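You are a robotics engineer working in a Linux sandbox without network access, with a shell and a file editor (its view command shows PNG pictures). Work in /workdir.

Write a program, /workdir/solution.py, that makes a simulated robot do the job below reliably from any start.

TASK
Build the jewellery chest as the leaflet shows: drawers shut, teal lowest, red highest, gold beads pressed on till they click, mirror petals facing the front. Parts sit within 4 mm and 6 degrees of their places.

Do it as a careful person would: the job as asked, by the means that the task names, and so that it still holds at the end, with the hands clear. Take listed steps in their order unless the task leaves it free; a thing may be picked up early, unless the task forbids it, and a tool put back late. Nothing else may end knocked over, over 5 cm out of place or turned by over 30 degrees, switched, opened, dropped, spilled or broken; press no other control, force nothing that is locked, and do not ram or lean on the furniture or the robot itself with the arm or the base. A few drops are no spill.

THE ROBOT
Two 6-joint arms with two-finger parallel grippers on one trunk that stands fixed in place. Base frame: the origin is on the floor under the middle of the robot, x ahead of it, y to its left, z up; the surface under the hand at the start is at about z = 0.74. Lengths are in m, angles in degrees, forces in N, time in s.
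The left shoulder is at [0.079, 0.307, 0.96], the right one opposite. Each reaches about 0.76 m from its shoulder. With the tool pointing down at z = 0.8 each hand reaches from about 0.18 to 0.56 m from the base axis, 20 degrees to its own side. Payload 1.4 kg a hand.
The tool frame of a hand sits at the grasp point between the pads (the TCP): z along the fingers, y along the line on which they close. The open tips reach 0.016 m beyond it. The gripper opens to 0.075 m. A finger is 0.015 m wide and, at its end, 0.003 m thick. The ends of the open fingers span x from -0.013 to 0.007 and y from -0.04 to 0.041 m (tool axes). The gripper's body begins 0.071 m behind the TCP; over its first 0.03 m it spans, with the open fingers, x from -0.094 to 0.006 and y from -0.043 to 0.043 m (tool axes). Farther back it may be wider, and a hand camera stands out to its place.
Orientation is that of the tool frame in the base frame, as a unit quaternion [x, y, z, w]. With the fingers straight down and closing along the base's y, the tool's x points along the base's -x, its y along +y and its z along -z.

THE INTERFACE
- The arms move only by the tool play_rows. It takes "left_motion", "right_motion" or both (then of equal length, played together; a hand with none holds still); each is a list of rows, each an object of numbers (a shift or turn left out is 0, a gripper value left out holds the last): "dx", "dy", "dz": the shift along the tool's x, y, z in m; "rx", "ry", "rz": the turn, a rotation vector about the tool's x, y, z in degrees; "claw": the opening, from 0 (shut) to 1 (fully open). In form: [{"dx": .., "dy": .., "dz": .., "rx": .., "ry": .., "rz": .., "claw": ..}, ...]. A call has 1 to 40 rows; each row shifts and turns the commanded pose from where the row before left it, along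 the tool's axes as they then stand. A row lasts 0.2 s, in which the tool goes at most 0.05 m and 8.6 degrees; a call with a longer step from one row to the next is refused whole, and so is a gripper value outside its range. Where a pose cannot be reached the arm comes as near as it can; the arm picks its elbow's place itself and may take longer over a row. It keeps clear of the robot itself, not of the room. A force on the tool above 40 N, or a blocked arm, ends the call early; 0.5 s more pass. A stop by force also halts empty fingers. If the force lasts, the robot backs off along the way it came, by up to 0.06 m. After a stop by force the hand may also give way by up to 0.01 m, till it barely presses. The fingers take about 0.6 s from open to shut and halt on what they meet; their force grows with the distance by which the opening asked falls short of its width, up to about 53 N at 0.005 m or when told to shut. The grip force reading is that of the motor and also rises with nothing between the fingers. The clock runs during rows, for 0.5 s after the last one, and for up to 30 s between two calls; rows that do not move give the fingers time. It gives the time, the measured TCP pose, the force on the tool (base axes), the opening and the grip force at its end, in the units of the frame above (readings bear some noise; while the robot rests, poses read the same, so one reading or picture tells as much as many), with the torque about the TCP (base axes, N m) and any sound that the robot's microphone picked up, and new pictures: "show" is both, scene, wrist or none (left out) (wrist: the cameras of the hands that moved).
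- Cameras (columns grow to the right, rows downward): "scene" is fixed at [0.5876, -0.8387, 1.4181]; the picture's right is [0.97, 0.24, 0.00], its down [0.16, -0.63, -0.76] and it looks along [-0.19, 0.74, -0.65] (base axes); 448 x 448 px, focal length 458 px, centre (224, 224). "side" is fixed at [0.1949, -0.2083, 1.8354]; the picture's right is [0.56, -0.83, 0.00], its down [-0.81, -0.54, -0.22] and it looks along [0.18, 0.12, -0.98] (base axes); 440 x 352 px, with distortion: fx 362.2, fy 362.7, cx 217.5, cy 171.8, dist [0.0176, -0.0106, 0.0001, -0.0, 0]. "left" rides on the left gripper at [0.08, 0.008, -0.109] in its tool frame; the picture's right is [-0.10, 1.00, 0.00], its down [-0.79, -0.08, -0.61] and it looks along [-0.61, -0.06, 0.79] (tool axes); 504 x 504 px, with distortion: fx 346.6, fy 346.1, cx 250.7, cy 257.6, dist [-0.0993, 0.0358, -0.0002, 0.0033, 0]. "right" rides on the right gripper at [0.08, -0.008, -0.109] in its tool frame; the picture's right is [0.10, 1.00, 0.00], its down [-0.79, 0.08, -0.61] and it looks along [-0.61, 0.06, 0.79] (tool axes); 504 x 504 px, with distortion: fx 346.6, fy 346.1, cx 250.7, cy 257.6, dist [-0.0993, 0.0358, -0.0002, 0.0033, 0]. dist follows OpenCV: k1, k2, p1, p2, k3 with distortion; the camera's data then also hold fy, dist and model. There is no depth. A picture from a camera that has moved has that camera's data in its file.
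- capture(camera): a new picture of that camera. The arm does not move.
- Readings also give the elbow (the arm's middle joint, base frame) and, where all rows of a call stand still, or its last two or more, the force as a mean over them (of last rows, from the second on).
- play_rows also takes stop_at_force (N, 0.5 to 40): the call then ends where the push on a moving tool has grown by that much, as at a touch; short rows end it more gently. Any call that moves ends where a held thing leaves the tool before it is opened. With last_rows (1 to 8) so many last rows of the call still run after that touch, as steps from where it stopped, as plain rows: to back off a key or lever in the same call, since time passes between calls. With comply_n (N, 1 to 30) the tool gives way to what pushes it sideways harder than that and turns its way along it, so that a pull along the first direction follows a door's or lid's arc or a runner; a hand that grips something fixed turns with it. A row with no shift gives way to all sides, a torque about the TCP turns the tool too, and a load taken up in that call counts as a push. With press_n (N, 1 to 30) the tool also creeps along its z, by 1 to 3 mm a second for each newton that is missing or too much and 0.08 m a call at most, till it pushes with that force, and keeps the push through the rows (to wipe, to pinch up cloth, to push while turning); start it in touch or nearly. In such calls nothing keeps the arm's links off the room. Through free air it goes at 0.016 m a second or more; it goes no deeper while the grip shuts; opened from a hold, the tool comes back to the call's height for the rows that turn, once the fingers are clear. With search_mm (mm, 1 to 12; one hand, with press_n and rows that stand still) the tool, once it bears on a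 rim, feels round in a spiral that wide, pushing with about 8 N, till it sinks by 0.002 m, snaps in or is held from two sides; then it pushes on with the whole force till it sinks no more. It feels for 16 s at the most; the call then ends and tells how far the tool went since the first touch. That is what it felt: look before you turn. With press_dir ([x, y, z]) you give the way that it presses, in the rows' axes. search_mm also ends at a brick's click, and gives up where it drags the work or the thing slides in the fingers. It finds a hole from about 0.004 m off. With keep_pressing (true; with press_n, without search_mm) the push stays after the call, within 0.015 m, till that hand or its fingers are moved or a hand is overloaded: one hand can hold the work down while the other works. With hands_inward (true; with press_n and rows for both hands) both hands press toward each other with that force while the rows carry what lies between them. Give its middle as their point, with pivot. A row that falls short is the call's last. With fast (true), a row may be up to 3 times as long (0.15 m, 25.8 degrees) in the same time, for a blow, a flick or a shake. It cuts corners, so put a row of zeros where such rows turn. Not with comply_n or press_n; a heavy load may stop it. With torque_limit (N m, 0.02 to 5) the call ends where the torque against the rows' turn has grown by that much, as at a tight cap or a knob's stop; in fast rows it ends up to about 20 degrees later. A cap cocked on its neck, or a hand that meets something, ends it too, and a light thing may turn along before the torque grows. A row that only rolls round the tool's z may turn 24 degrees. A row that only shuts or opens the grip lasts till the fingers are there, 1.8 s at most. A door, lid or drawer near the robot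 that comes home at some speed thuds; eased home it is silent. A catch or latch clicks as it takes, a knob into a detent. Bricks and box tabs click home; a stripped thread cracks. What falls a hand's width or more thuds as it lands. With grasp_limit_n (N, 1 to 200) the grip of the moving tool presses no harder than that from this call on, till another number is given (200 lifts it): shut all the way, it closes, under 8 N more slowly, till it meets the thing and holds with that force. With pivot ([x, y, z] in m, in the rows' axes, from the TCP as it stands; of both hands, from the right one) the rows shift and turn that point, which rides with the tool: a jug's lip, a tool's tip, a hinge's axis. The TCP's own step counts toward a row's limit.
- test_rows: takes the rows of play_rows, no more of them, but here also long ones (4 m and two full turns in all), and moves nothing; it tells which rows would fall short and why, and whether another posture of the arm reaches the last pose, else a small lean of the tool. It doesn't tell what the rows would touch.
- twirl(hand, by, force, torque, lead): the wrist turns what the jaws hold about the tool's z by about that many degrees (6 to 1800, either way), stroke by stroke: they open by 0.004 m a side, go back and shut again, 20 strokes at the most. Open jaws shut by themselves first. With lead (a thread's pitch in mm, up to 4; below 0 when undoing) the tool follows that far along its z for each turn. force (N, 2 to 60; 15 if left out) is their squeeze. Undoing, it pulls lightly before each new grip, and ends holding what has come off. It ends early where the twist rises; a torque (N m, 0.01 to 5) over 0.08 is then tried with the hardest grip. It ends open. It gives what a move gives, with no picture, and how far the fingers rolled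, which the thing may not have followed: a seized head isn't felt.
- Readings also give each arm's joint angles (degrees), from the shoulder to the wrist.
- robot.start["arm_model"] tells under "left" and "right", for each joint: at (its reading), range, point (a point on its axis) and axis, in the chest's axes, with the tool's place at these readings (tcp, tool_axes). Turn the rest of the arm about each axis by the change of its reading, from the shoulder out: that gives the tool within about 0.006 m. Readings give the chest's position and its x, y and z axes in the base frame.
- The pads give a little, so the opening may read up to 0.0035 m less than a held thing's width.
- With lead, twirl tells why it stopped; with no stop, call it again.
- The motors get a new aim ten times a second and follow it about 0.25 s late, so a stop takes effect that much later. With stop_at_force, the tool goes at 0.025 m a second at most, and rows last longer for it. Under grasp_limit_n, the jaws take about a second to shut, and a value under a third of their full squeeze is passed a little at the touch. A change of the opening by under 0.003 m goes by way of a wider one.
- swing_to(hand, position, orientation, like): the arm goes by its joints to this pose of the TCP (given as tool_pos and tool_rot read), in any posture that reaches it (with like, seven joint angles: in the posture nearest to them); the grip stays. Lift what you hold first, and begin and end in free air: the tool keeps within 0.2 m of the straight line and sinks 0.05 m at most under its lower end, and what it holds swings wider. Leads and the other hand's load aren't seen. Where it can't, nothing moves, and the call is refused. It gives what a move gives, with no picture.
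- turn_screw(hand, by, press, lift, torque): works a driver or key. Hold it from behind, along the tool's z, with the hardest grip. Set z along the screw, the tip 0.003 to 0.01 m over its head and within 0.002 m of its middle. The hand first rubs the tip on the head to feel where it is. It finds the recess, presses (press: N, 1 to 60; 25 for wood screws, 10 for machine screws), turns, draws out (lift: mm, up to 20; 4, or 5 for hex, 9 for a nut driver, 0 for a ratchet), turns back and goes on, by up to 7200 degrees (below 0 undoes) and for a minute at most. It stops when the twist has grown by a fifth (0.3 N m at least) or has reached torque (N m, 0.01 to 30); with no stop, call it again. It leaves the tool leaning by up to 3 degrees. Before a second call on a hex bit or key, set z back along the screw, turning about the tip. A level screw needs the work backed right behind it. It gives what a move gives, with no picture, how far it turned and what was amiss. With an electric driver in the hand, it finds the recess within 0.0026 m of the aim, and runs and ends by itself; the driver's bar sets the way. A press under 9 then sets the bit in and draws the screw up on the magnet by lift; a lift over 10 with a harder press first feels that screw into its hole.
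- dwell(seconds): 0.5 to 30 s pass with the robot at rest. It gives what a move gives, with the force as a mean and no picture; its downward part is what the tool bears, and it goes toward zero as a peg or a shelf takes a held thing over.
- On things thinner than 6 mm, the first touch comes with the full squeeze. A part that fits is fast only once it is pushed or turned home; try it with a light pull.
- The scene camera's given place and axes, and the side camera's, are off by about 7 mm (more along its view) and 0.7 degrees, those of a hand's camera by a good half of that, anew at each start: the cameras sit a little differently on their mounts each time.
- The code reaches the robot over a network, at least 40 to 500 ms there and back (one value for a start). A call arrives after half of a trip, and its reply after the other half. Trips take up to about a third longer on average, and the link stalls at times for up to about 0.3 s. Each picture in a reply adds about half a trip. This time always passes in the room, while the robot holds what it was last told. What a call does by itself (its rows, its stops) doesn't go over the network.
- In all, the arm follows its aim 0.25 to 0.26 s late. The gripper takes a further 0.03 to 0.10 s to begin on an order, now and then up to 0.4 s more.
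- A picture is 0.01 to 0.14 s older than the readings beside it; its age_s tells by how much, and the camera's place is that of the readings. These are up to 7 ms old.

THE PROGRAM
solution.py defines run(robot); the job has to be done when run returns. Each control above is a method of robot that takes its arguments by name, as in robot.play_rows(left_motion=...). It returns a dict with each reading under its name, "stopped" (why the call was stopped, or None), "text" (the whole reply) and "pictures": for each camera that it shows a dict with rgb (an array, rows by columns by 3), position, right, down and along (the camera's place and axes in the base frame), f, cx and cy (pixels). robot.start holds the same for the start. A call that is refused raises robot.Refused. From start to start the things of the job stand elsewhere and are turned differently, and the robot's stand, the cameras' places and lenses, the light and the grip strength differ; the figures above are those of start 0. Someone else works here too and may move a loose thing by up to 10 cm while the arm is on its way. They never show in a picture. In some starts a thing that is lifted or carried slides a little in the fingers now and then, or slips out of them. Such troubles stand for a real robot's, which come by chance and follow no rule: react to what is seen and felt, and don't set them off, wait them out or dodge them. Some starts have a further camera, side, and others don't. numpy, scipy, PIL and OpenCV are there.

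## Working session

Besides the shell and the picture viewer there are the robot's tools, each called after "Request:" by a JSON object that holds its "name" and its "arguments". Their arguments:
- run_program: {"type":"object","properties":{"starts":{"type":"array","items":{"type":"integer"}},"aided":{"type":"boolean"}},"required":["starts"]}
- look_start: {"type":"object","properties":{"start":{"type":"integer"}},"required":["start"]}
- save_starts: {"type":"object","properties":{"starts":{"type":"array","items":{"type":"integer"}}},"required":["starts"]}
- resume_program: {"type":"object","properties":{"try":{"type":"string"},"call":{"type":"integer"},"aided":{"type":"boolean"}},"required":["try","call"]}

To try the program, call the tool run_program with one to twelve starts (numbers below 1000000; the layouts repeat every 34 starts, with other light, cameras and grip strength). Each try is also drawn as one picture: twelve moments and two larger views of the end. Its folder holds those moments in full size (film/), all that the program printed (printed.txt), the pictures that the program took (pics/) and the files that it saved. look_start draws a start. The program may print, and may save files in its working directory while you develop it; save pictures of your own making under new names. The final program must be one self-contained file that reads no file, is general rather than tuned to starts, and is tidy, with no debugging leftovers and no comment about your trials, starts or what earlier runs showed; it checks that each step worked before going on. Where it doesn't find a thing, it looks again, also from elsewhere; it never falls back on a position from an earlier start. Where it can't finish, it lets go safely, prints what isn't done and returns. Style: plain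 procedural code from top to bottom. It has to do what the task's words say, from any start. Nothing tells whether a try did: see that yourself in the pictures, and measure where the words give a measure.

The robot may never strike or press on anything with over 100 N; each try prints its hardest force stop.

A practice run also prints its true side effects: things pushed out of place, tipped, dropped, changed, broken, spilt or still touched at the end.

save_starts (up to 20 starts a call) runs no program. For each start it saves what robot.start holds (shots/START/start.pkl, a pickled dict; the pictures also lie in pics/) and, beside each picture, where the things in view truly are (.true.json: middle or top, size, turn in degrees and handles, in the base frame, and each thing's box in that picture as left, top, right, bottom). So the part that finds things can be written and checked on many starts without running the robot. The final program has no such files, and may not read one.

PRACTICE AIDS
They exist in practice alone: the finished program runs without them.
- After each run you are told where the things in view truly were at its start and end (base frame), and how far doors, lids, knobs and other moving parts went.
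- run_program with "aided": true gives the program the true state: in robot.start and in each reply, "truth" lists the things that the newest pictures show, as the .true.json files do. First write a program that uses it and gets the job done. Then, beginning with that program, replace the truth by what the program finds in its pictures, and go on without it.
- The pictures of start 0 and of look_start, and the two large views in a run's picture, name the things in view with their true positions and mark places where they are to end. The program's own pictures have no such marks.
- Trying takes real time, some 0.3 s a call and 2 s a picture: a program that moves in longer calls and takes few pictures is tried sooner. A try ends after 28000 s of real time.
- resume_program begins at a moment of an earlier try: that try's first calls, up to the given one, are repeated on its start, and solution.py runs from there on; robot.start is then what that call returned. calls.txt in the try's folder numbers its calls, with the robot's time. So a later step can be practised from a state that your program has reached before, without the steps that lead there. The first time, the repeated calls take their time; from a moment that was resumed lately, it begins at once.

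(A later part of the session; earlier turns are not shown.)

View /workdir/tmp/a.png

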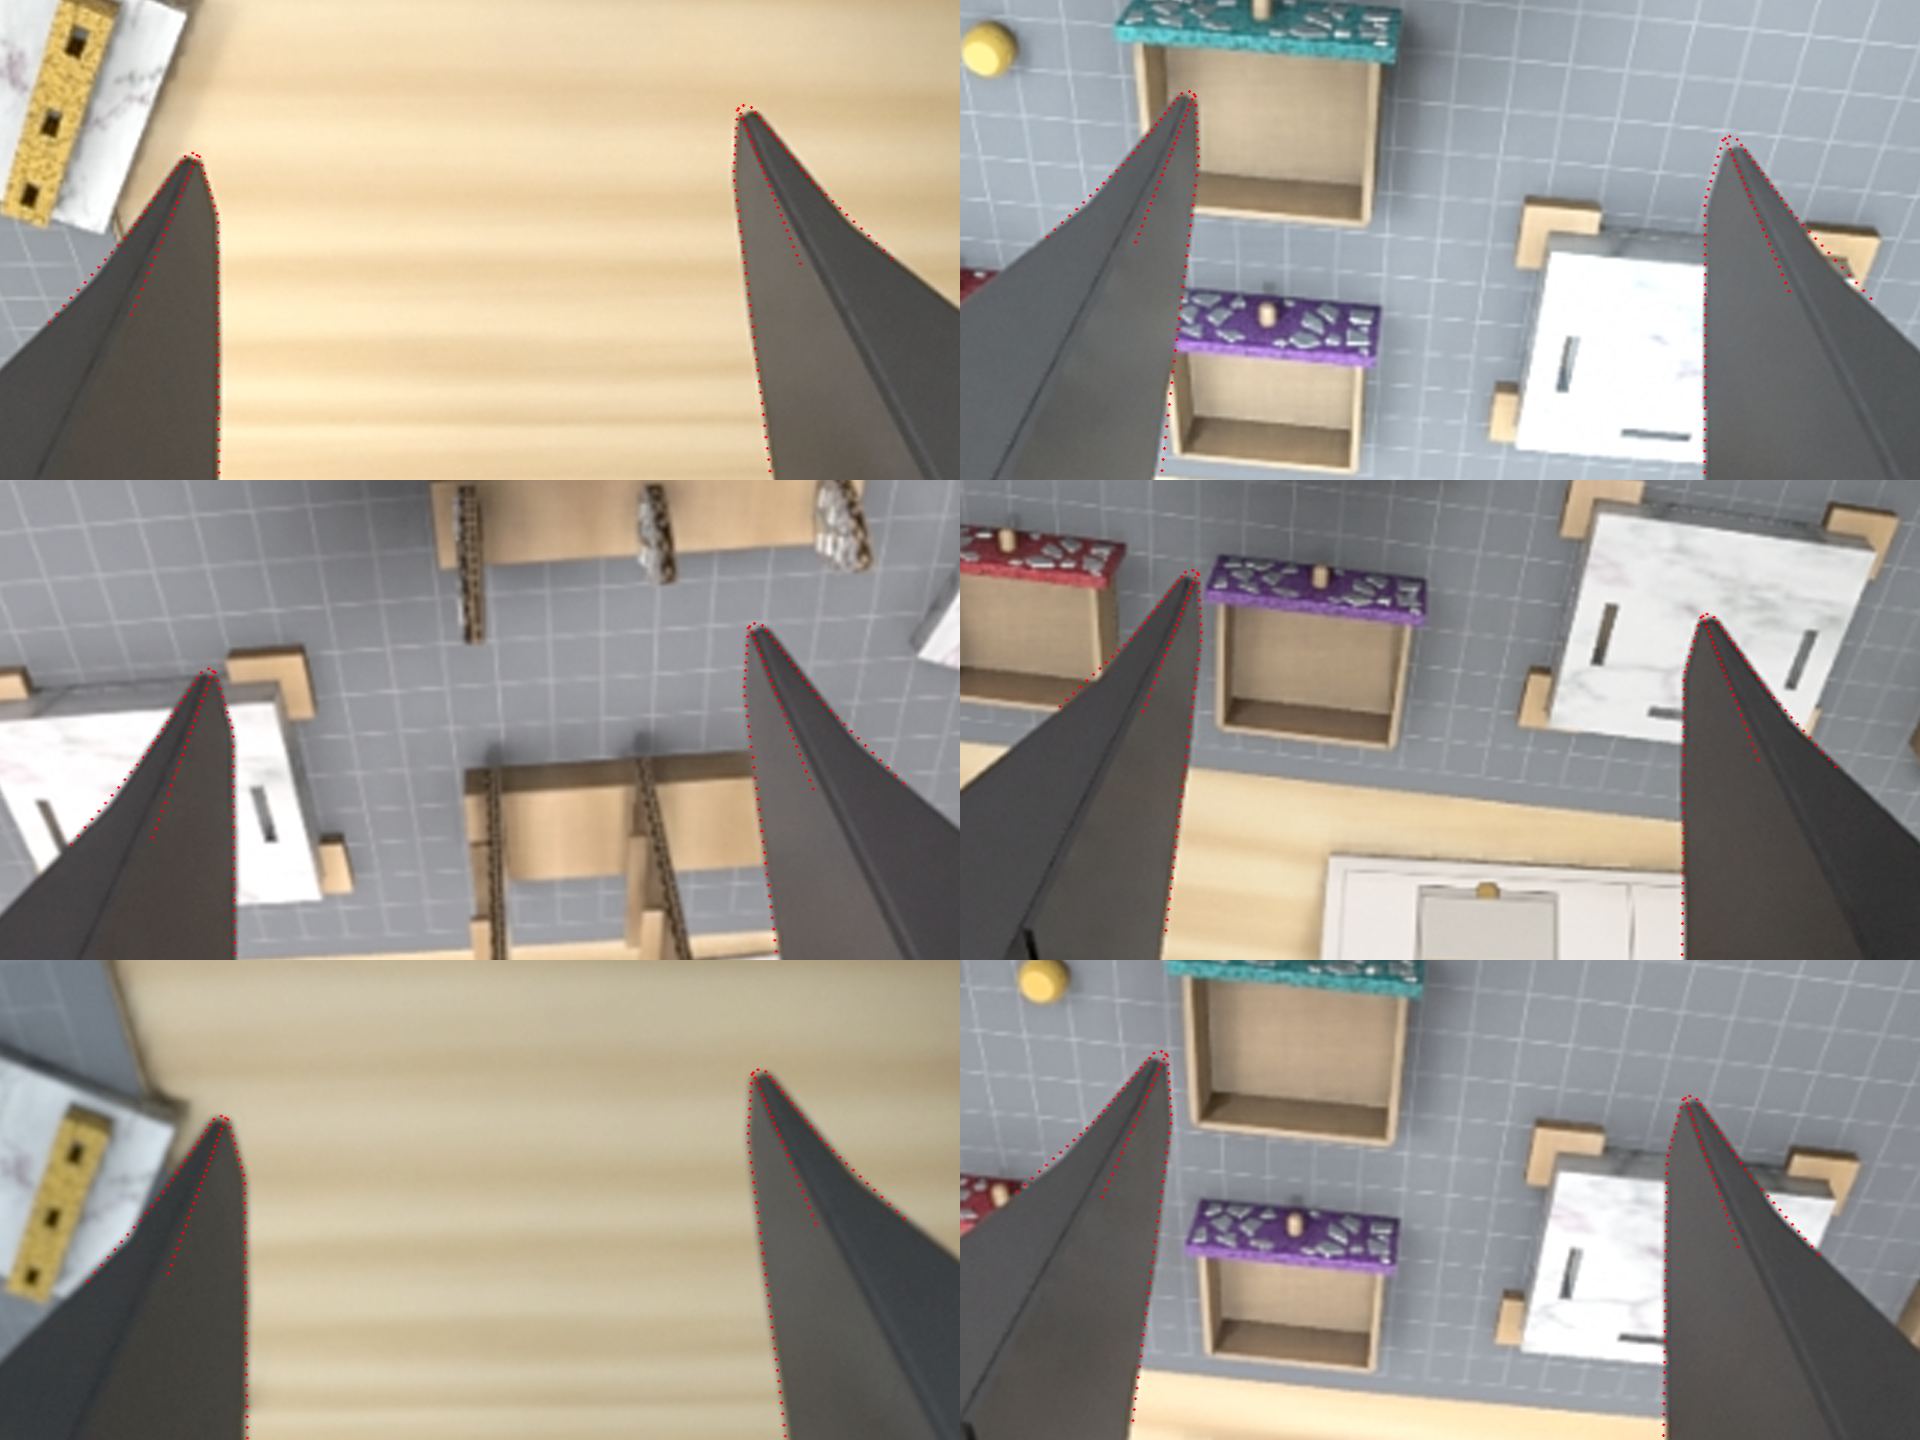

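```bash
cd /workdir && wc -l src/*.py && cat src/a_geom.py src/b_arm.py src/c_view.py
```

```text
   84 src/a_geom.py
  120 src/b_arm.py
  119 src/c_view.py
   96 src/d_shape.py
   73 src/e_parts.py
  157 src/f_move.py
   97 src/g_look.py
   86 src/h_fit.py
   29 src/j_survey.py
  861 total
import numpy as np
import cv2
from scipy import ndimage
from scipy.spatial import ConvexHull
from scipy.spatial.transform import Rotation

# Lengths are in mm, angles in degrees, poses are 4 x 4 matrices.  The work frame is that of the
# project board: the origin lies on its surface under the middle of the plinth's jig, x points
# away from the robot and z up.

HANDS = ("left", "right")
OTHER = {"left": "right", "right": "left"}
X, Y, Z = np.eye(3)


# ---------------------------------------------------------------- poses (single or stacked)

def turn(vector):
    """Rotation matrix of a rotation vector."""
    vector = np.array(vector, float)
    return Rotation.from_rotvec(vector.reshape(-1, 3), degrees=True).as_matrix().reshape(vector.shape + (3,))


def turn_of(R):
    """Rotation vector of a rotation matrix."""
    return Rotation.from_matrix(R[..., :3, :3].reshape(-1, 3, 3)).as_rotvec(degrees=True).reshape(R.shape[:-2] + (3,))


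def pose(position=(0, 0, 0), R=np.eye(3)):
    position = np.asarray(position, float)
    T = np.zeros(np.broadcast_shapes(position.shape[:-1], R.shape[:-2]) + (4, 4))
    T[..., :3, :3], T[..., :3, 3], T[..., 3, 3] = R, position, 1
    return T


def inverse(T):
    return np.linalg.inv(T)


def apply(T, points):
    points = np.asarray(points, float)
    return points @ T[..., :3, :3].swapaxes(-1, -2) + (T[..., :3, 3] if T.ndim == 2 else T[..., None, :3, 3])


def shifted(T, shift):
    return pose(T[..., :3, 3] + shift, T[..., :3, :3])


def nudged(T, step):
    """T shifted by step[:3] and turned about its own origin by step[3:], in the outer axes."""
    step = np.asarray(step, float)
    return pose(T[..., :3, 3] + step[..., :3], turn(step[..., 3:]) @ T[..., :3, :3])


def difference(A, B):
    """The step that nudges B to A."""
    return np.concatenate([A[..., :3, 3] - B[..., :3, 3],
                           turn_of(A[..., :3, :3] @ B[..., :3, :3].swapaxes(-1, -2))], -1)


def length(vector):
    return np.linalg.norm(vector, axis=-1)


def unit(vector):
    return vector / length(vector)[..., None]


def cross(a, b):
    """Cross product along the last axis; much quicker than numpy's for small arrays."""
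    return a[..., [1, 2, 0]] * b[..., [2, 0, 1]] - a[..., [2, 0, 1]] * b[..., [1, 2, 0]]


def tool_pose(position, yaw=0.0, pitch=0.0, roll=0.0):
    """Fingers down, pitched away from the hand camera, then turned about the vertical."""
    return pose(position, turn(Z * yaw) @ turn(-Y * pitch) @ turn(X * roll) @ np.diag([-1.0, 1, -1]))


def part_pose(position, yaw=0.0):
    return pose(position, turn(Z * yaw))


def yaw_of(T):
    return float(np.degrees(np.arctan2(T[1, 0], T[0, 0])))


# ---------------------------------------------------------------- the arms and their errors

# Joint angles count from the posture with the upper arm upright and the forearm and the fingers
# pointing ahead.  LINKS leads from each joint to the next in that posture, and last to the TCP.
AXES = np.array([Z, Y, Y, Y, Z, X])
LINKS = np.array([[20, 0, 0], [0, 0, 264], [245, 0, 60], [74, 0, 0], [0, 0, 0], [166.3, 0, -44]])
TOOL = turn(Y * 90)
# The elbow is kept well bent: nearly straight, it is not where its reading says.
LIMITS = np.array([[-140, 140], [-88, 118], [-54, 85], [-88, 88], [-88, 88], [-118, 118]])
STRAIGHT_ELBOW = -76.2

# What is learnt about an arm from its camera's pictures, with its spread before the first one:
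# joint offsets, sag per N m, place and tilt of the arm's base, and the camera's seat on the hand.
OFFSET, SAG, BASE, SEAT = slice(0, 6), slice(6, 12), slice(12, 18), slice(18, 24)
USUAL_ERROR = np.r_[np.zeros(6), 0, 0.04, 0.08, 0.3, 1.0, 0, np.zeros(12)]
ERROR_SPREAD = np.r_[0.7, 0.8, 0.8, 3.5, 2, 3, 0.001, 0.04, 0.06, 0.3, 0.5, 0.001,
                     80, 100, 8, 0.5, 1.0, 1.5, 3, 3, 3, 0.3, 0.3, 0.3]


def new_arm(start, hand):
    chest = pose(1000 * np.array(start["chest position"]), np.array(start["chest axes"], float).T)
    foot = apply(chest, 1000 * np.array(start["arm_model"][hand]["point"][0]) * [1, 1, 0])
    reading = read_pose(start, hand)
    return {"name": hand, "foot": pose(foot, turn(turn_of(chest))), "board": np.eye(4),
            "camera": inverse(reading) @ given_pose(start["pictures"][hand]),
            "error": USUAL_ERROR.copy(), "usual": USUAL_ERROR.copy(), "doubt": np.diag(ERROR_SPREAD ** 2),
            "spread": ERROR_SPREAD.copy(), "sightings": []}


def read_pose(reply, hand):
    return pose(1000 * np.array(reply[hand + "_tool_pos"]), Rotation.from_quat(reply[hand + "_tool_rot"]).as_matrix())


def given_pose(picture):
    axes = np.array([picture["right"], picture["down"], picture["along"]], float).T
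    return pose(1000 * np.array(picture["position"], float), turn(turn_of(axes)))


def forward(base, q):
    """Tool pose at joint angles q, and the pose of each link with its origin in its joint."""
    turns, T, links = pose(R=turn(np.asarray(q)[..., None] * AXES)), base, []
    for i in range(6):
        links.append(T @ turns[..., i, :, :])
        T = links[-1] @ pose(LINKS[i])
    return T @ pose(R=TOOL), np.stack(links, -3)


def joints_for(base, T):
    """Joint angles for a tool pose.  Beyond reach the elbow's angle goes on past straight."""
    T = inverse(base) @ T @ pose(R=TOOL.T) @ pose(-LINKS[5])
    x, y, z = np.moveaxis(T[..., :3, 3], -1, 0)
    swivel = np.degrees(np.arctan2(y, x))
    R = turn(-swivel[..., None] * Z) @ T[..., :3, :3]
    dip, side = np.arctan2(-R[..., 2, 0], R[..., 0, 0]), np.arcsin(np.clip(R[..., 1, 0], -1, 1))
    roll = np.arctan2(-R[..., 1, 2], R[..., 1, 1])
    out, up = np.hypot(x, y) - LINKS[0, 0] - LINKS[3, 0] * np.cos(dip), z + LINKS[3, 0] * np.sin(dip)
    upper, fore = length(LINKS[1]), length(LINKS[2])
    cosine = (out ** 2 + up ** 2 - upper ** 2 - fore ** 2) / (2 * upper * fore)
    bend = np.arccos(np.clip(cosine, -1, 1))
    shoulder = np.degrees(np.arctan2(out, up) - np.arctan2(fore * np.sin(bend), upper + fore * np.cos(bend)))
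    elbow = np.degrees(bend) + STRAIGHT_ELBOW
    return np.stack([swivel, shoulder, elbow - 100 * np.maximum(cosine - 1, 0), np.degrees(dip) - shoulder - elbow,
                     np.degrees(side), np.degrees(roll)], -1)


def gravity_torques(q):
    tool, links = forward(np.eye(4), q)
    points, axes = links[..., :3, 3], (links[..., :3, :3] @ AXES[..., None])[..., 0]
    shares = np.array([[0, .5, .5, 0, 0, 0], [0, 0, .5, .5, 0, 0], [0, 0, 0, .3, .7, 0], [0, 0, 0, 0, 0, 1]])
    centres = np.concatenate([shares @ points, apply(tool, [[-40, 0, -90]])], -2)
    borne = np.triu(np.ones((6, 5)), -1) * 9.81 * np.array([1.3, 1.0, 0.4, 0.4, 0.6])
    return (axes * cross(borne @ centres - borne.sum(1)[:, None] * points, -Z)).sum(-1) / 1000


def true_base(arm):
    return inverse(arm["board"]) @ nudged(arm["foot"], arm["error"][BASE])


def bend_of(arm, q):
    """How far the joints truly are from their readings."""
    return arm["error"][OFFSET] + arm["error"][SAG] * gravity_torques(q)


def camera_seat(arm):
    return nudged(arm["camera"], arm["error"][SEAT])


def twists(points, axes, at):
    """Shift of the point `at` and turn, per degree about each of the axes (as columns)."""
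    return np.vstack([np.radians(cross(axes, at - points)).T, axes.T])


def true_camera(arm, q):
    """The camera's pose in the work frame at joint angles as read, and its slopes by the errors."""
    base = true_base(arm)
    tool, links = forward(base, q + bend_of(arm, q))
    camera = tool @ camera_seat(arm)
    by_joint = twists(links[:, :3, 3], (links[:, :3, :3] @ AXES[..., None])[..., 0], camera[:3, 3])
    outer = inverse(arm["board"])[:3, :3]
    by_base = np.hstack([np.vstack([outer, 0 * outer]), twists(base[None, :3, 3], outer.T, camera[:3, 3])])
    return camera, np.hstack([by_joint, by_joint * gravity_torques(q), by_base, np.kron(np.eye(2), tool[:3, :3])])


def learn_errors(arm):
    """Fits the arm's errors to all sightings: camera poses found on the board, with their weights."""
    for _ in range(4):
        H = np.diag(arm["spread"] ** -2.0)
        g = H @ (arm["usual"] - arm["error"])
        for q, seen, weight in arm["sightings"]:
            camera, A = true_camera(arm, q)
            miss = difference(seen, camera)
            trust = 1 / (1 + miss @ weight @ miss / 30) if len(arm["sightings"]) > 4 else 1
            H, g = H + trust * A.T @ weight @ A, g + trust * A.T @ weight @ miss
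        step = np.linalg.solve(H, g)
        arm["error"] = arm["error"] + step
        if np.abs(step).max() < 0.2:
            break
    arm["doubt"] = np.linalg.inv(H)


# ---------------------------------------------------------------- pictures

GRID = 20.0
GRID_PHASE = np.array([2.0, 0.0])


def new_view(picture):
    """A picture with its lens data, and the camera's pose in the robot's frame as it is given."""
    lens = np.array([[picture["f"], 0, picture["cx"]], [0, picture.get("fy", picture["f"]), picture["cy"]], [0, 0, 1.0]])
    rgb = np.ascontiguousarray(picture["rgb"][..., :3])
    return {"rgb": rgb, "log": np.log(cv2.GaussianBlur(rgb.astype(np.float32), (0, 0), 0.7) + 12),
            "lens": lens, "dist": np.array(picture.get("dist", np.zeros(5)), float),
            "given": given_pose(picture)}


def rays_of(view, pixels):
    """Directions, in the camera's axes, in which these pixels look."""
    flat = cv2.undistortPointsIter(np.asarray(pixels, float).reshape(-1, 1, 2), view["lens"], view["dist"],
                                   None, None, (3, 20, 1e-9)).reshape(-1, 2)
    return np.c_[flat, np.ones(len(flat))]


def pixels_of(view, points, camera=None):
    """Where points of the work frame show in the picture."""
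    local = apply(inverse(view["pose"] if camera is None else camera), points)
    depth = np.maximum(local[..., 2], 1.0)
    x, y = local[..., 0] / depth, local[..., 1] / depth
    (k1, k2, p1, p2, k3), lens = view["dist"], view["lens"]
    r2 = np.minimum(x * x + y * y, 2.0)
    scale = 1 + r2 * (k1 + r2 * (k2 + r2 * k3))
    return np.stack([lens[0, 0] * (x * scale + 2 * p1 * x * y + p2 * (r2 + 2 * x * x)) + lens[0, 2],
                     lens[1, 1] * (y * scale + 2 * p2 * x * y + p1 * (r2 + 2 * y * y)) + lens[1, 2]], -1)


def sample(image, pixels):
    """Interpolated values of an image at an array of pixels."""
    pixels = np.asarray(pixels, np.float32)
    flat = pixels.reshape(-1, 2)
    flat = np.pad(flat, ((0, -len(flat) % 256 or 256), (0, 0))).reshape(-1, 256, 2)
    values = cv2.remap(image, flat[..., 0], flat[..., 1], cv2.INTER_LINEAR, borderMode=cv2.BORDER_REPLICATE)
    return values.reshape((-1,) + image.shape[2:])[:pixels.size // 2].reshape(pixels.shape[:-1] + image.shape[2:])


def in_picture(view, pixels, margin=3):
    rows, columns = view["rgb"].shape[:2]
    return ((pixels > margin) & (pixels < np.array([columns, rows]) - 1 - margin)).all(-1)


def pale_lines(view):
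    """Points on thin pale lines over an even, cool ground, with the lines' normals."""
    grey = np.log(view["rgb"].astype(np.float32).mean(2) + 8)
    gx, gy, xx, xy, yy = (ndimage.gaussian_filter(grey, 1.2, order=order)
                          for order in ((0, 1), (1, 0), (0, 2), (1, 1), (2, 0)))
    half = np.hypot((xx - yy) / 2, xy)
    across, along = (xx + yy) / 2 - half, (xx + yy) / 2 + half
    angle = np.arctan2(2 * xy, xx - yy) / 2 + np.pi / 2
    nx, ny = np.cos(angle), np.sin(angle)
    offset = -(gx * nx + gy * ny) / np.minimum(across, -1e-6)
    crest = (across < -0.008) & (np.abs(along) < -0.35 * across) & (np.abs(offset) * np.maximum(abs(nx), abs(ny)) <= 0.5)
    rows, columns = np.nonzero(crest)
    normals = np.c_[nx[crest], ny[crest]]
    pixels = np.c_[columns, rows] + offset[crest][:, None] * normals
    one, middle, two = (sample(view["log"], pixels + side * normals) for side in (-3.5, 0, 3.5))
    ground = (one + two) / 2
    contrast = (middle - ground).mean(1)
    good = (in_picture(view, pixels, 4) & (np.abs(one - two).max(1) < 0.09) & (contrast > 0.025) & (contrast < 0.5)
            & (ground[:, 0] - ground[:, 2] < 0.25))
    return pixels[good], normals[good]


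def grid_fit(view, pixels, normals, guess, spread):
    """The camera's pose from the board's grid, up to whole squares, and its weight matrix.

    spread tells how far off the guess may be in mm and degrees.  Gives None without enough grid."""
    if len(pixels) < 80:
        return None
    rays = rays_of(view, pixels)
    planes = unit(cross(rays, rays_of(view, pixels + normals[:, ::-1] * [-1, 1])))
    R, centre = guess[:3, :3], guess[:3, 3].copy()
    for width in np.geomspace(max(0.04, np.radians(3 * spread[1])), 0.03, 10):
        outer = planes @ R.T
        across = (np.abs(outer[:, 1]) > np.abs(outer[:, 0])).astype(int)
        miss, A = outer[np.arange(len(outer)), 1 - across], cross(outer, np.eye(3)[1 - across])
        trust, prior = (1 + (miss / width) ** 2) ** -2, 100 / spread[1] ** 4
        pull = prior * np.radians(turn_of(R @ guess[:3, :3].T))
        R = turn(-np.degrees(np.linalg.solve(A.T @ (A * trust[:, None]) + prior * np.eye(3), A.T @ (trust * miss) + pull))) @ R
    outer = rays @ R.T
    keep = (np.abs(miss) < 0.12) & (outer[:, 2] < -0.15 * length(outer))
    rays, across, slopes = rays[keep], across[keep], outer[keep, :2] / -outer[keep, 2:]
    if len(rays) < 80:
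        return None
    apart = length(slopes[::len(rays) // 40, None] - slopes) * centre[2]
    apart = apart[np.minimum(*[((apart < 45) & (across == k)).sum(1) for k in (0, 1)]).argmax()]
    heights = centre[2] + np.arange(-3 * spread[0], 3 * spread[0] + 0.1, 0.5)
    waves = np.stack([np.exp(2j * np.pi / GRID * heights[:, None] * slopes[(apart < 60) & (across == k), k]).sum(1)
                      for k in (0, 1)], 1)
    best = np.abs(waves).sum(1).argmax()
    place = GRID_PHASE - np.angle(waves[best]) * GRID / (2 * np.pi)
    centre = np.r_[place + GRID * np.round((centre[:2] - place) / GRID), heights[best]]
    each, phase, direction = np.arange(len(rays)), GRID_PHASE[across], np.eye(3)[1 - across]
    for reach, width in zip((60, 60, 80, 110, 150, 200, 280, 900, 900, 900), (6, 4, 4, 3, 3, 3, 3, 2, 1.5, 1.5)):
        outer = rays @ R.T
        hit = centre[across] - centre[2] * outer[each, across] / outer[:, 2]
        to_line = np.zeros_like(outer)
        to_line[each, across], to_line[:, 2] = np.round((hit - phase) / GRID) * GRID + phase - centre[across], -centre[2]
        plane = cross(to_line, direction)
        scale = view["lens"][0, 0] / length((plane @ R)[:, :2])
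        miss = (plane * outer).sum(1) * scale
        A = np.c_[cross(outer, direction), np.radians(cross(outer, plane))] * scale[:, None]
        trust = np.clip(1 - (miss / width) ** 2, 0, 1) ** 2 * (apart < reach)
        H = A.T @ (A * trust[:, None])
        step = -np.linalg.solve(H + np.diag([0.02] * 3 + [1.0] * 3), A.T @ (trust * miss))
        centre, R = centre + step[:3], turn(step[3:]) @ R
    hits = np.abs(miss) < 0.8
    if hits.mean() < 0.75 or min((hits & (across == k)).sum() for k in (0, 1)) < 30:
        return None
    return pose(centre, R), H
```

```bash
cd /workdir && cat src/d_shape.py src/e_parts.py src/f_move.py
```

```text
# ---------------------------------------------------------------- shapes made of convex pieces

def box(x, y, z):
    return np.array([[a, b, c] for a in x for b in y for c in z], float)


def plate(outline, y):
    """An outline of (half width, height) pairs, mirrored in x, between two values of y."""
    return np.array([[side * half, b, z] for half, z in outline for side in (-1, 1) for b in y], float)


def lathed(outline, sides=16):
    """An outline of (radius, height) pairs, turned about z."""
    angles = np.arange(sides) * 2 * np.pi / sides
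    return np.array([[r * np.cos(a), r * np.sin(a), z] for r, z in outline for a in angles])


def spaced(a, b, step):
    count = max(1, int(round(length(b - a) / step)))
    return a + (np.arange(count)[:, None] + 0.5) / count * (b - a)


def new_shape(pieces, marks=(), step=3.0):
    """Planes, edge points and face points of (colour, corners) pieces; marks are openings on faces.

    A row of edges holds a point, the edge's direction, and the normals of the two faces there."""
    planes, edges, faces = [], [], []
    for colour, corners in list(pieces) + list(marks):
        hull = ConvexHull(corners)
        normals, own = hull.equations[:, :3], np.unique(hull.equations.round(5) + 0.0, axis=0)
        planes.append(own)
        for i, triangle in enumerate(hull.simplices):
            for k, j in enumerate(hull.neighbors[i]):
                a, b = corners[np.delete(triangle, k)]
                if j > i and normals[i] @ normals[j] < 0.999 and length(b - a) > 0.8:
                    edges += [(len(planes) - 1, colour, [p, unit(b - a), normals[i], normals[j]]) for p in spaced(a, b, step)]
        for plane in own:
            rim = corners[np.abs(corners @ plane[:3] + plane[3]) < 0.01]
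            u = unit(rim[1] - rim[0])
            axes = np.array([u, cross(plane[:3], u)])
            low, high = ((rim - rim[0]) @ axes.T).min(0), ((rim - rim[0]) @ axes.T).max(0)
            spots = np.stack(np.meshgrid(*[spaced(low[[k]], high[[k]], 2 * step) for k in (0, 1)]), -1).reshape(-1, 2)
            spots = rim[0] + spots @ axes
            spots = spots[(spots @ own[:, :3].T + own[:, 3]).max(1) < 0.01]
            faces += [(colour, [p, plane[:3]]) for p in (spots if len(spots) else [rim.mean(0)])]
    most = max(map(len, planes))
    corners = np.vstack([corners for _, corners in pieces])
    shape = {"planes": np.array([np.resize(own, (most, 4)) for own in planes[:len(pieces)]]),
             "corners": corners, "low": corners.min(0), "high": corners.max(0)}
    owner, colours, edges = (np.array(column) for column in zip(*edges))
    across = 0.3 * (edges[:, 2] - edges[:, 3])
    bare = np.minimum(distance_to(shape, edges[:, 0] + across), distance_to(shape, edges[:, 0] - across)) > 0.001
    bare |= (owner >= len(pieces)) & (distance_to(shape, edges[:, 0]) > 0.01)
    shape["edges"], shape["edge colours"] = edges[bare], colours[bare]
    colours, faces = (np.array(column) for column in zip(*faces))
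    bare = distance_to(shape, faces[:, 0] + 0.2 * faces[:, 1]) > 0.1
    shape["faces"], shape["face colours"] = faces[bare], colours[bare]
    shape["skin"] = np.vstack([corners, shape["edges"][::2, 0], shape["faces"][::2, 0]])
    return shape


def distance_to(shape, points):
    """At least this far are points, given in the shape's frame, from it; below zero inside."""
    planes = shape["planes"]
    heights = points @ planes[..., :3].reshape(-1, 3).T + planes[..., 3].ravel()
    return heights.reshape((len(points),) + planes.shape[:2]).max(2).min(1)


def clearance(points, bodies, enough=30.0):
    """Each point's distance from the nearest of the (shape, pose) bodies, up to `enough`."""
    flat = points.reshape(-1, 3)
    gaps, low, high = np.full(len(flat), float(enough)), flat.min(0), flat.max(0)
    for shape, T in bodies:
        corners = apply(T, shape["corners"])
        if (corners.min(0) - enough < high).all() and (corners.max(0) + enough > low).all():
            near = np.nonzero(((flat > corners.min(0) - enough) & (flat < corners.max(0) + enough)).all(1))[0]
            gaps[near] = np.minimum(gaps[near], distance_to(shape, apply(inverse(T), flat[near])))
    return gaps.reshape(points.shape[:-1])


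def hidden(points, eye, bodies, margin):
    """Which of the points the bodies, grown by the margin, hide from the eye."""
    blocked, rays = np.zeros(len(points), bool), unit(points - eye)
    for shape, T in bodies:
        middle, radius = apply(T, (shape["low"] + shape["high"]) / 2) - eye, length(shape["high"] - shape["low"]) / 2
        near = np.nonzero(~blocked & (length(cross(rays, middle)) < radius + 5))[0]
        normals, offsets = shape["planes"][..., :3], shape["planes"][..., 3] - margin
        here = np.tensordot(apply(inverse(T), points[near]), normals, (1, 2)) + offsets
        there = normals @ apply(inverse(T), eye) + offsets
        share = here / np.where(here == there, 1e-9, here - there)
        enter = np.where(here > 0, np.where(there < 0, share, 2), 0).max(2)
        leave = np.where((here <= 0) & (there > 0), share, 1).min(2)
        blocked[near] = (enter < leave).any(1)
    return blocked


# ---------------------------------------------------------------- the kit and the hands

def jig_shape():
    arms = (((53, 64), (41, 70)), ((35, 53), (59, 70)))
    return new_shape([("card", box(a * np.array(x), b * np.array(y), (0, 10))) for x, y in arms for a in (-1, 1) for b in (-1, 1)]
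                     + [("card", box((2, 52), (122, 264), (0, 17))), ("card", box((-129, -97), (122, 264), (0, 13)))])


def plinth_shape():
    slots = [((-13.5, 16.5), (41.35, 46.65)), ((-13.5, 16.5), (-46.65, -41.35)), ((34.35, 39.65), (-15, 15))]
    return new_shape([("marble", box((-52, 52), (-58, 58), (0, 22)))], [("slot", box(x, y, (21.95, 22.05))) for x, y in slots])


def panel_shape(half, runners):
    pieces = [("panel", box((-half, half), (-2.5, 2.5), (0, 108.5))),
              ("card", plate([(14.5, 0), (14.5, -12), (13, -14.5)], (-2.2, 2.2))),
              ("card", plate([(14.5, 108.5), (14.5, 112), (12, 115.5)], (-2.2, 2.2)))]
    return new_shape(pieces + [("card", box((-31, 31), (-9.5, -2.5), (z - 4, z))) for z in runners])


def top_shape():
    return new_shape([("marble", box((-47, 47), (-55, 55), (0, 11))), ("gold", box((9, 27), (-50, 50), (11, 22)))],
                     [("slot", box((15.25, 20.75), (y - 6.5, y + 6.5), (21.95, 22.05))) for y in (-36.5, 0, 36.5)])


def drawer_shape(colour):
    sides = [np.array([[x, side * y, z] for x, y in ((0, 37), (0, 40), (63, 40), (66.5, 37.5), (66.5, 37)) for z in (0.5, 30.5)])
             for side in (-1, 1)]
    peg = apply(pose((-5, 0, 16.5), turn(-Y * 90)), lathed([(3, 0), (3, 8), (2, 9.5)], 8))
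    return new_shape([(colour, box((-5, 0), (-45, 45), (0, 33))), ("card", box((63.5, 66.5), (-37, 37), (0.5, 30.5))),
                      ("card", box((0, 63.5), (-37, 37), (0.5, 3.5))), ("card", peg)] + [("card", side) for side in sides])


def petal_shape(scale):
    outline = scale * np.array([(10, 0), (15, 2.5), (18.5, 6.5), (20.5, 12.5), (21.3, 20), (20.5, 31.5), (18, 41.5),
                                (13.5, 51.5), (7, 61.5), (0.3, 69)])
    return new_shape([("petal", plate(outline, (-3, 2.5))), ("card", plate([(6, 0), (6, -8), (4.5, -10.5)], (-2.2, 2.2)))])


def finger_shape(side):
    """From sections of (height, far side, thickness); the side towards the camera is straight."""
    sections = [np.array([[x, side * y, z] for x in (far, 6.3) for y in (0, thick)])
                for z, far, thick in ((16, -5, 1.6), (-3, -20, 5), (-23, -36, 11), (-42, -58, 20), (-60, -88, 23))]
    return new_shape([("hand", np.vstack(pair)) for pair in zip(sections[:-1], sections[1:])], step=3.5)


SHAPES = {
    "jig": jig_shape(), "plinth": plinth_shape(), "side": panel_shape(38, (36, 72)), "back": panel_shape(40.5, ()),
    "top": top_shape(), "teal": drawer_shape("teal"), "purple": drawer_shape("purple"), "red": drawer_shape("red"),
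    "bead": new_shape([("gold", lathed([(5.7, -7.5), (8, -4.5), (9, -1.5), (9, 1.5), (8, 4.5), (5.7, 7.5)]))]),
    "tall": petal_shape(1.0), "short": petal_shape(0.66),
}
FINGERS = {side: finger_shape(side) for side in (-1, 1)}
PALM = new_shape([("hand", box((-94, 8), (-44, 44), (-82, -60))), ("hand", box((-78, -10), (-33, 33), (-200, -82)))], step=7)
MOUNT = new_shape([("hand", box((-10, 76), (-13, 13), (-124, -112))), ("hand", box((76, 104), (-20, 20), (-130, -101)))], step=6)

FOREARM = new_shape([("hand", np.vstack([box((-35, 30), (-36, 36), (-35, 75)), box((215, 280), (-36, 36), (25, 95))]))], step=9)
WRIST = new_shape([("hand", box((0, 108), (-36, 36), (-35, 92)))], step=8)
TRUNK = new_shape([("hand", box((-200, 110), (-120, 120), (-300, 60)))], step=50)
TABLE = new_shape([("card", box((-230, 500), (-700, 700), (-60, 0))),
                   ("card", np.vstack([box((122, 390), (-340, 340), (0,)), box((240, 330), (-340, 340), (262,))]))], step=100)

# Where the kit is laid out: shape, place and turn.  Whatever can move is looked for before use.
LAYOUT = {
    "jig": ("jig", (0, 0, 0), 0), "plinth": ("plinth", (0, 0, 0), 0),
    "first side panel": ("side", (27, 135, 17.5), 0), "second side panel": ("side", (27, 193, 17.5), 0),
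    "back panel": ("back", (27, 251, 17.5), 0),
    "tall petal": ("tall", (-113, 135, 13), 0), "first short petal": ("short", (-113, 193, 13), 0),
    "second short petal": ("short", (-113, 251, 13), 0),
    "teal drawer": ("teal", (-128, -165, 0), 0), "purple drawer": ("purple", (2, -165, 0), 0), "red drawer": ("red", (2, -295, 0), 0),
}


# ---------------------------------------------------------------- moving

FRICTION = np.array([0.2, 0.5, 0.6, 0.6, 0.4, 0.4])
STILL = {}


def new_world(robot):
    world = {"robot": robot, "arms": {hand: new_arm(robot.start, hand) for hand in HANDS},
             "parts": {name: {"shape": SHAPES[shape], "pose": part_pose(place, yaw), "holder": None}
                       for name, (shape, place, yaw) in LAYOUT.items()}}
    note(world, robot.start)
    for arm in world["arms"].values():
        arm.update(aim=arm["q"], local=np.eye(4), board=pose((500, 0, 748)))
    return world


def note(world, reply):
    world["reply"] = reply
    for hand, arm in world["arms"].items():
        arm["q"], arm["gap"] = joints_for(arm["foot"], read_pose(reply, hand)), 1000 * reply[hand + "_finger_gap"]
    return reply


def tool_at(arm, q=None):
    """The tool's true pose in the work frame at joint angles as read, by default the present ones."""
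    q = arm["q"] if q is None else q
    return forward(arm["local"] @ true_base(arm), q + bend_of(arm, q))[0]


def joints_to(arm, T):
    """The joint readings at which the tool truly is at T."""
    q = joints_for(arm["local"] @ true_base(arm), T)
    return q - bend_of(arm, q - bend_of(arm, q))


def hand_bodies(T, gap):
    return [(PALM, T)] + [(FINGERS[side], T @ pose(Y * side * gap / 2)) for side in (-1, 1)]


def pose_of(world, name):
    part = world["parts"][name]
    return part["pose"] if part["holder"] is None else tool_at(world["arms"][part["holder"]]) @ part["pose"]


def part_bodies(world, but=()):
    return [(part["shape"], pose_of(world, name)) for name, part in world["parts"].items() if name not in but]


def held_by(world, hand):
    return [name for name, part in world["parts"].items() if part["holder"] == hand]


def arm_bodies(world, hand, q=None, gap=None, with_part=True):
    arm = world["arms"][hand]
    q = arm["q"] if q is None else q
    tool, links = forward(arm["local"] @ true_base(arm), q + bend_of(arm, q))
    held = [(world["parts"][name]["shape"], tool @ world["parts"][name]["pose"]) for name in held_by(world, hand) if with_part]
    behind = [(MOUNT, tool), (FOREARM, links[..., 2, :, :]), (WRIST, links[..., 3, :, :])]
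    return hand_bodies(tool, arm["gap"] if gap is None else gap) + behind + held


def skin_of(bodies):
    return np.concatenate([apply(T, shape["skin"]) for shape, T in bodies], -2)


def furniture(world):
    return [(TABLE, np.eye(4))] + [(TRUNK, true_base(arm) @ pose(-Z * 70)) for arm in world["arms"].values()]


def room(world, hand, q, gap=None, but=()):
    """How clear of everything the arm and what it holds stay, for each of these postures."""
    others = furniture(world) + part_bodies(world, held_by(world, hand) + list(but)) + arm_bodies(world, OTHER[hand], with_part=False)
    return clearance(skin_of(arm_bodies(world, hand, q, gap)), others).min(-1)


def joint_margin(arm, q):
    """Degrees to the nearest joint limit, by the readings or truly."""
    return np.min([np.minimum(each - LIMITS[:, 0], LIMITS[:, 1] - each).min(-1) for each in (q, q + bend_of(arm, q))], 0)


def paced(arm, corners, speed):
    """Joint angles row by row along a path in joint space, easing in and out; speed in mm a row."""
    dense = np.vstack([np.linspace(a, b, 12, endpoint=False) for a, b in zip(corners[:-1], corners[1:])] + [corners[-1]])
    poses = forward(arm["foot"], dense)[0]
    steps = difference(poses[1:], poses[:-1])
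    rows = np.r_[0, np.cumsum(np.maximum(length(steps[:, :3]), 5.5 * length(steps[:, 3:])) / speed + 1e-9)]
    count = int(np.ceil(rows[-1])) + 2
    shares = np.cumsum(np.minimum(np.minimum(np.arange(count), np.arange(count)[::-1]) + 1, 3))
    return np.stack([np.interp(shares / shares[-1] * rows[-1], rows, column) for column in dense.T], 1)


def play(world, hand, aims, claw=None, **options):
    """Commands these joint angles, one a row.  Tells whether all rows were played."""
    arm = world["arms"][hand]
    for first in range(0, len(aims), 40):
        chunk, lag = np.array(aims[first:first + 40]), arm["aim"] - arm["q"]
        poses = forward(arm["foot"], np.vstack([arm["aim"], chunk]))[0]
        rows = [dict(zip(("dx", "dy", "dz", "rx", "ry", "rz"), map(float, np.r_[step[:3, 3] / 1000, turn_of(step)])))
                for step in inverse(poses[:-1]) @ poses[1:]]
        if claw is not None:
            rows[0]["claw"] = float(np.clip(claw / 75, 0, 1))
        reply = note(world, world["robot"].play_rows(**{hand + "_motion": rows}, **options))
        if reply["stopped"] or "short" in reply["text"]:
            dense = np.vstack([np.linspace(a, b, 10) for a, b in zip([arm["aim"]] + list(chunk), chunk)])
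            arm["aim"] = dense[length(dense - arm["q"] - lag).argmin()]
            return False
        arm["aim"] = chunk[-1]
    return True


def resync(world, hand):
    """Sets the commanded pose anew to where the hand is; for free air only."""
    arm = world["arms"][hand]
    T, arm["aim"] = forward(arm["foot"], arm["q"])[0], arm["q"]
    note(world, world["robot"].swing_to(hand=hand, position=(T[:3, 3] / 1000).tolist(), like=world["reply"][hand + "_joint angles"],
                                        orientation=Rotation.from_matrix(T[:3, :3]).as_quat().tolist()))


def line(arm, T, start=None):
    """Joint readings along the straight way of the tool to T."""
    start = tool_at(arm) if start is None else start
    return joints_to(arm, nudged(start, np.linspace(0, 1, 9)[:, None] * difference(T, start)))


def glide(world, hand, T, speed=12, claw=None, **options):
    """Moves the tool straight to T, leading each joint by its friction."""
    arm = world["arms"][hand]
    way = line(arm, T)
    lead = FRICTION * np.clip(np.diff(way, axis=0) / 0.02, -1, 1)
    return play(world, hand, paced(arm, np.vstack([arm["aim"], way[0] + lead[0], way[1:] + lead]), speed), claw, **options)


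def travel(world, hand, goal, speed=32, claw=None, wanted=18):
    """Takes the arm through free air to these joint angles, by a detour where the direct way isn't clear."""
    arm, chance = world["arms"][hand], np.random.default_rng(0)
    gap, ends = max(arm["gap"], claw or 0), np.array([arm["q"], goal])
    at_ends, best = room(world, hand, ends, gap), (-np.inf, None)
    for size in np.r_[0, np.linspace(3, 40, 120)]:
        swerve = size * (chance.normal(size=(2, 6)) * (0.4, 0.4, 0.6, 0.6, 0.3, 0.3) + (0, -1, 0.4, 0.5, 0, 0))
        corners = np.vstack([ends[0], np.clip(ends + swerve, LIMITS[:, 0] + 7, LIMITS[:, 1] - 7), ends[1]]) if size else ends
        way = paced(arm, corners, 14)
        from_ends = length(tool_at(arm, way)[:, None, :3, 3] - tool_at(arm, ends)[:, :3, 3])
        spare = (room(world, hand, way, gap) - np.minimum(wanted, (at_ends - 2 + from_ends / 6).min(1))).min()
        if spare > best[0]:
            best = spare, corners
        if spare >= 0:
            break
    if best[0] < -8:
        return False
    arm["local"] = np.eye(4)
    return play(world, hand, np.vstack([paced(arm, np.vstack([arm["aim"], best[1][1:]]), speed), goal]), claw)


def park(world, hand):
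    return travel(world, hand, np.array([18 if hand == "left" else -18, -10, 0, 75, 0, 0.0]))
```

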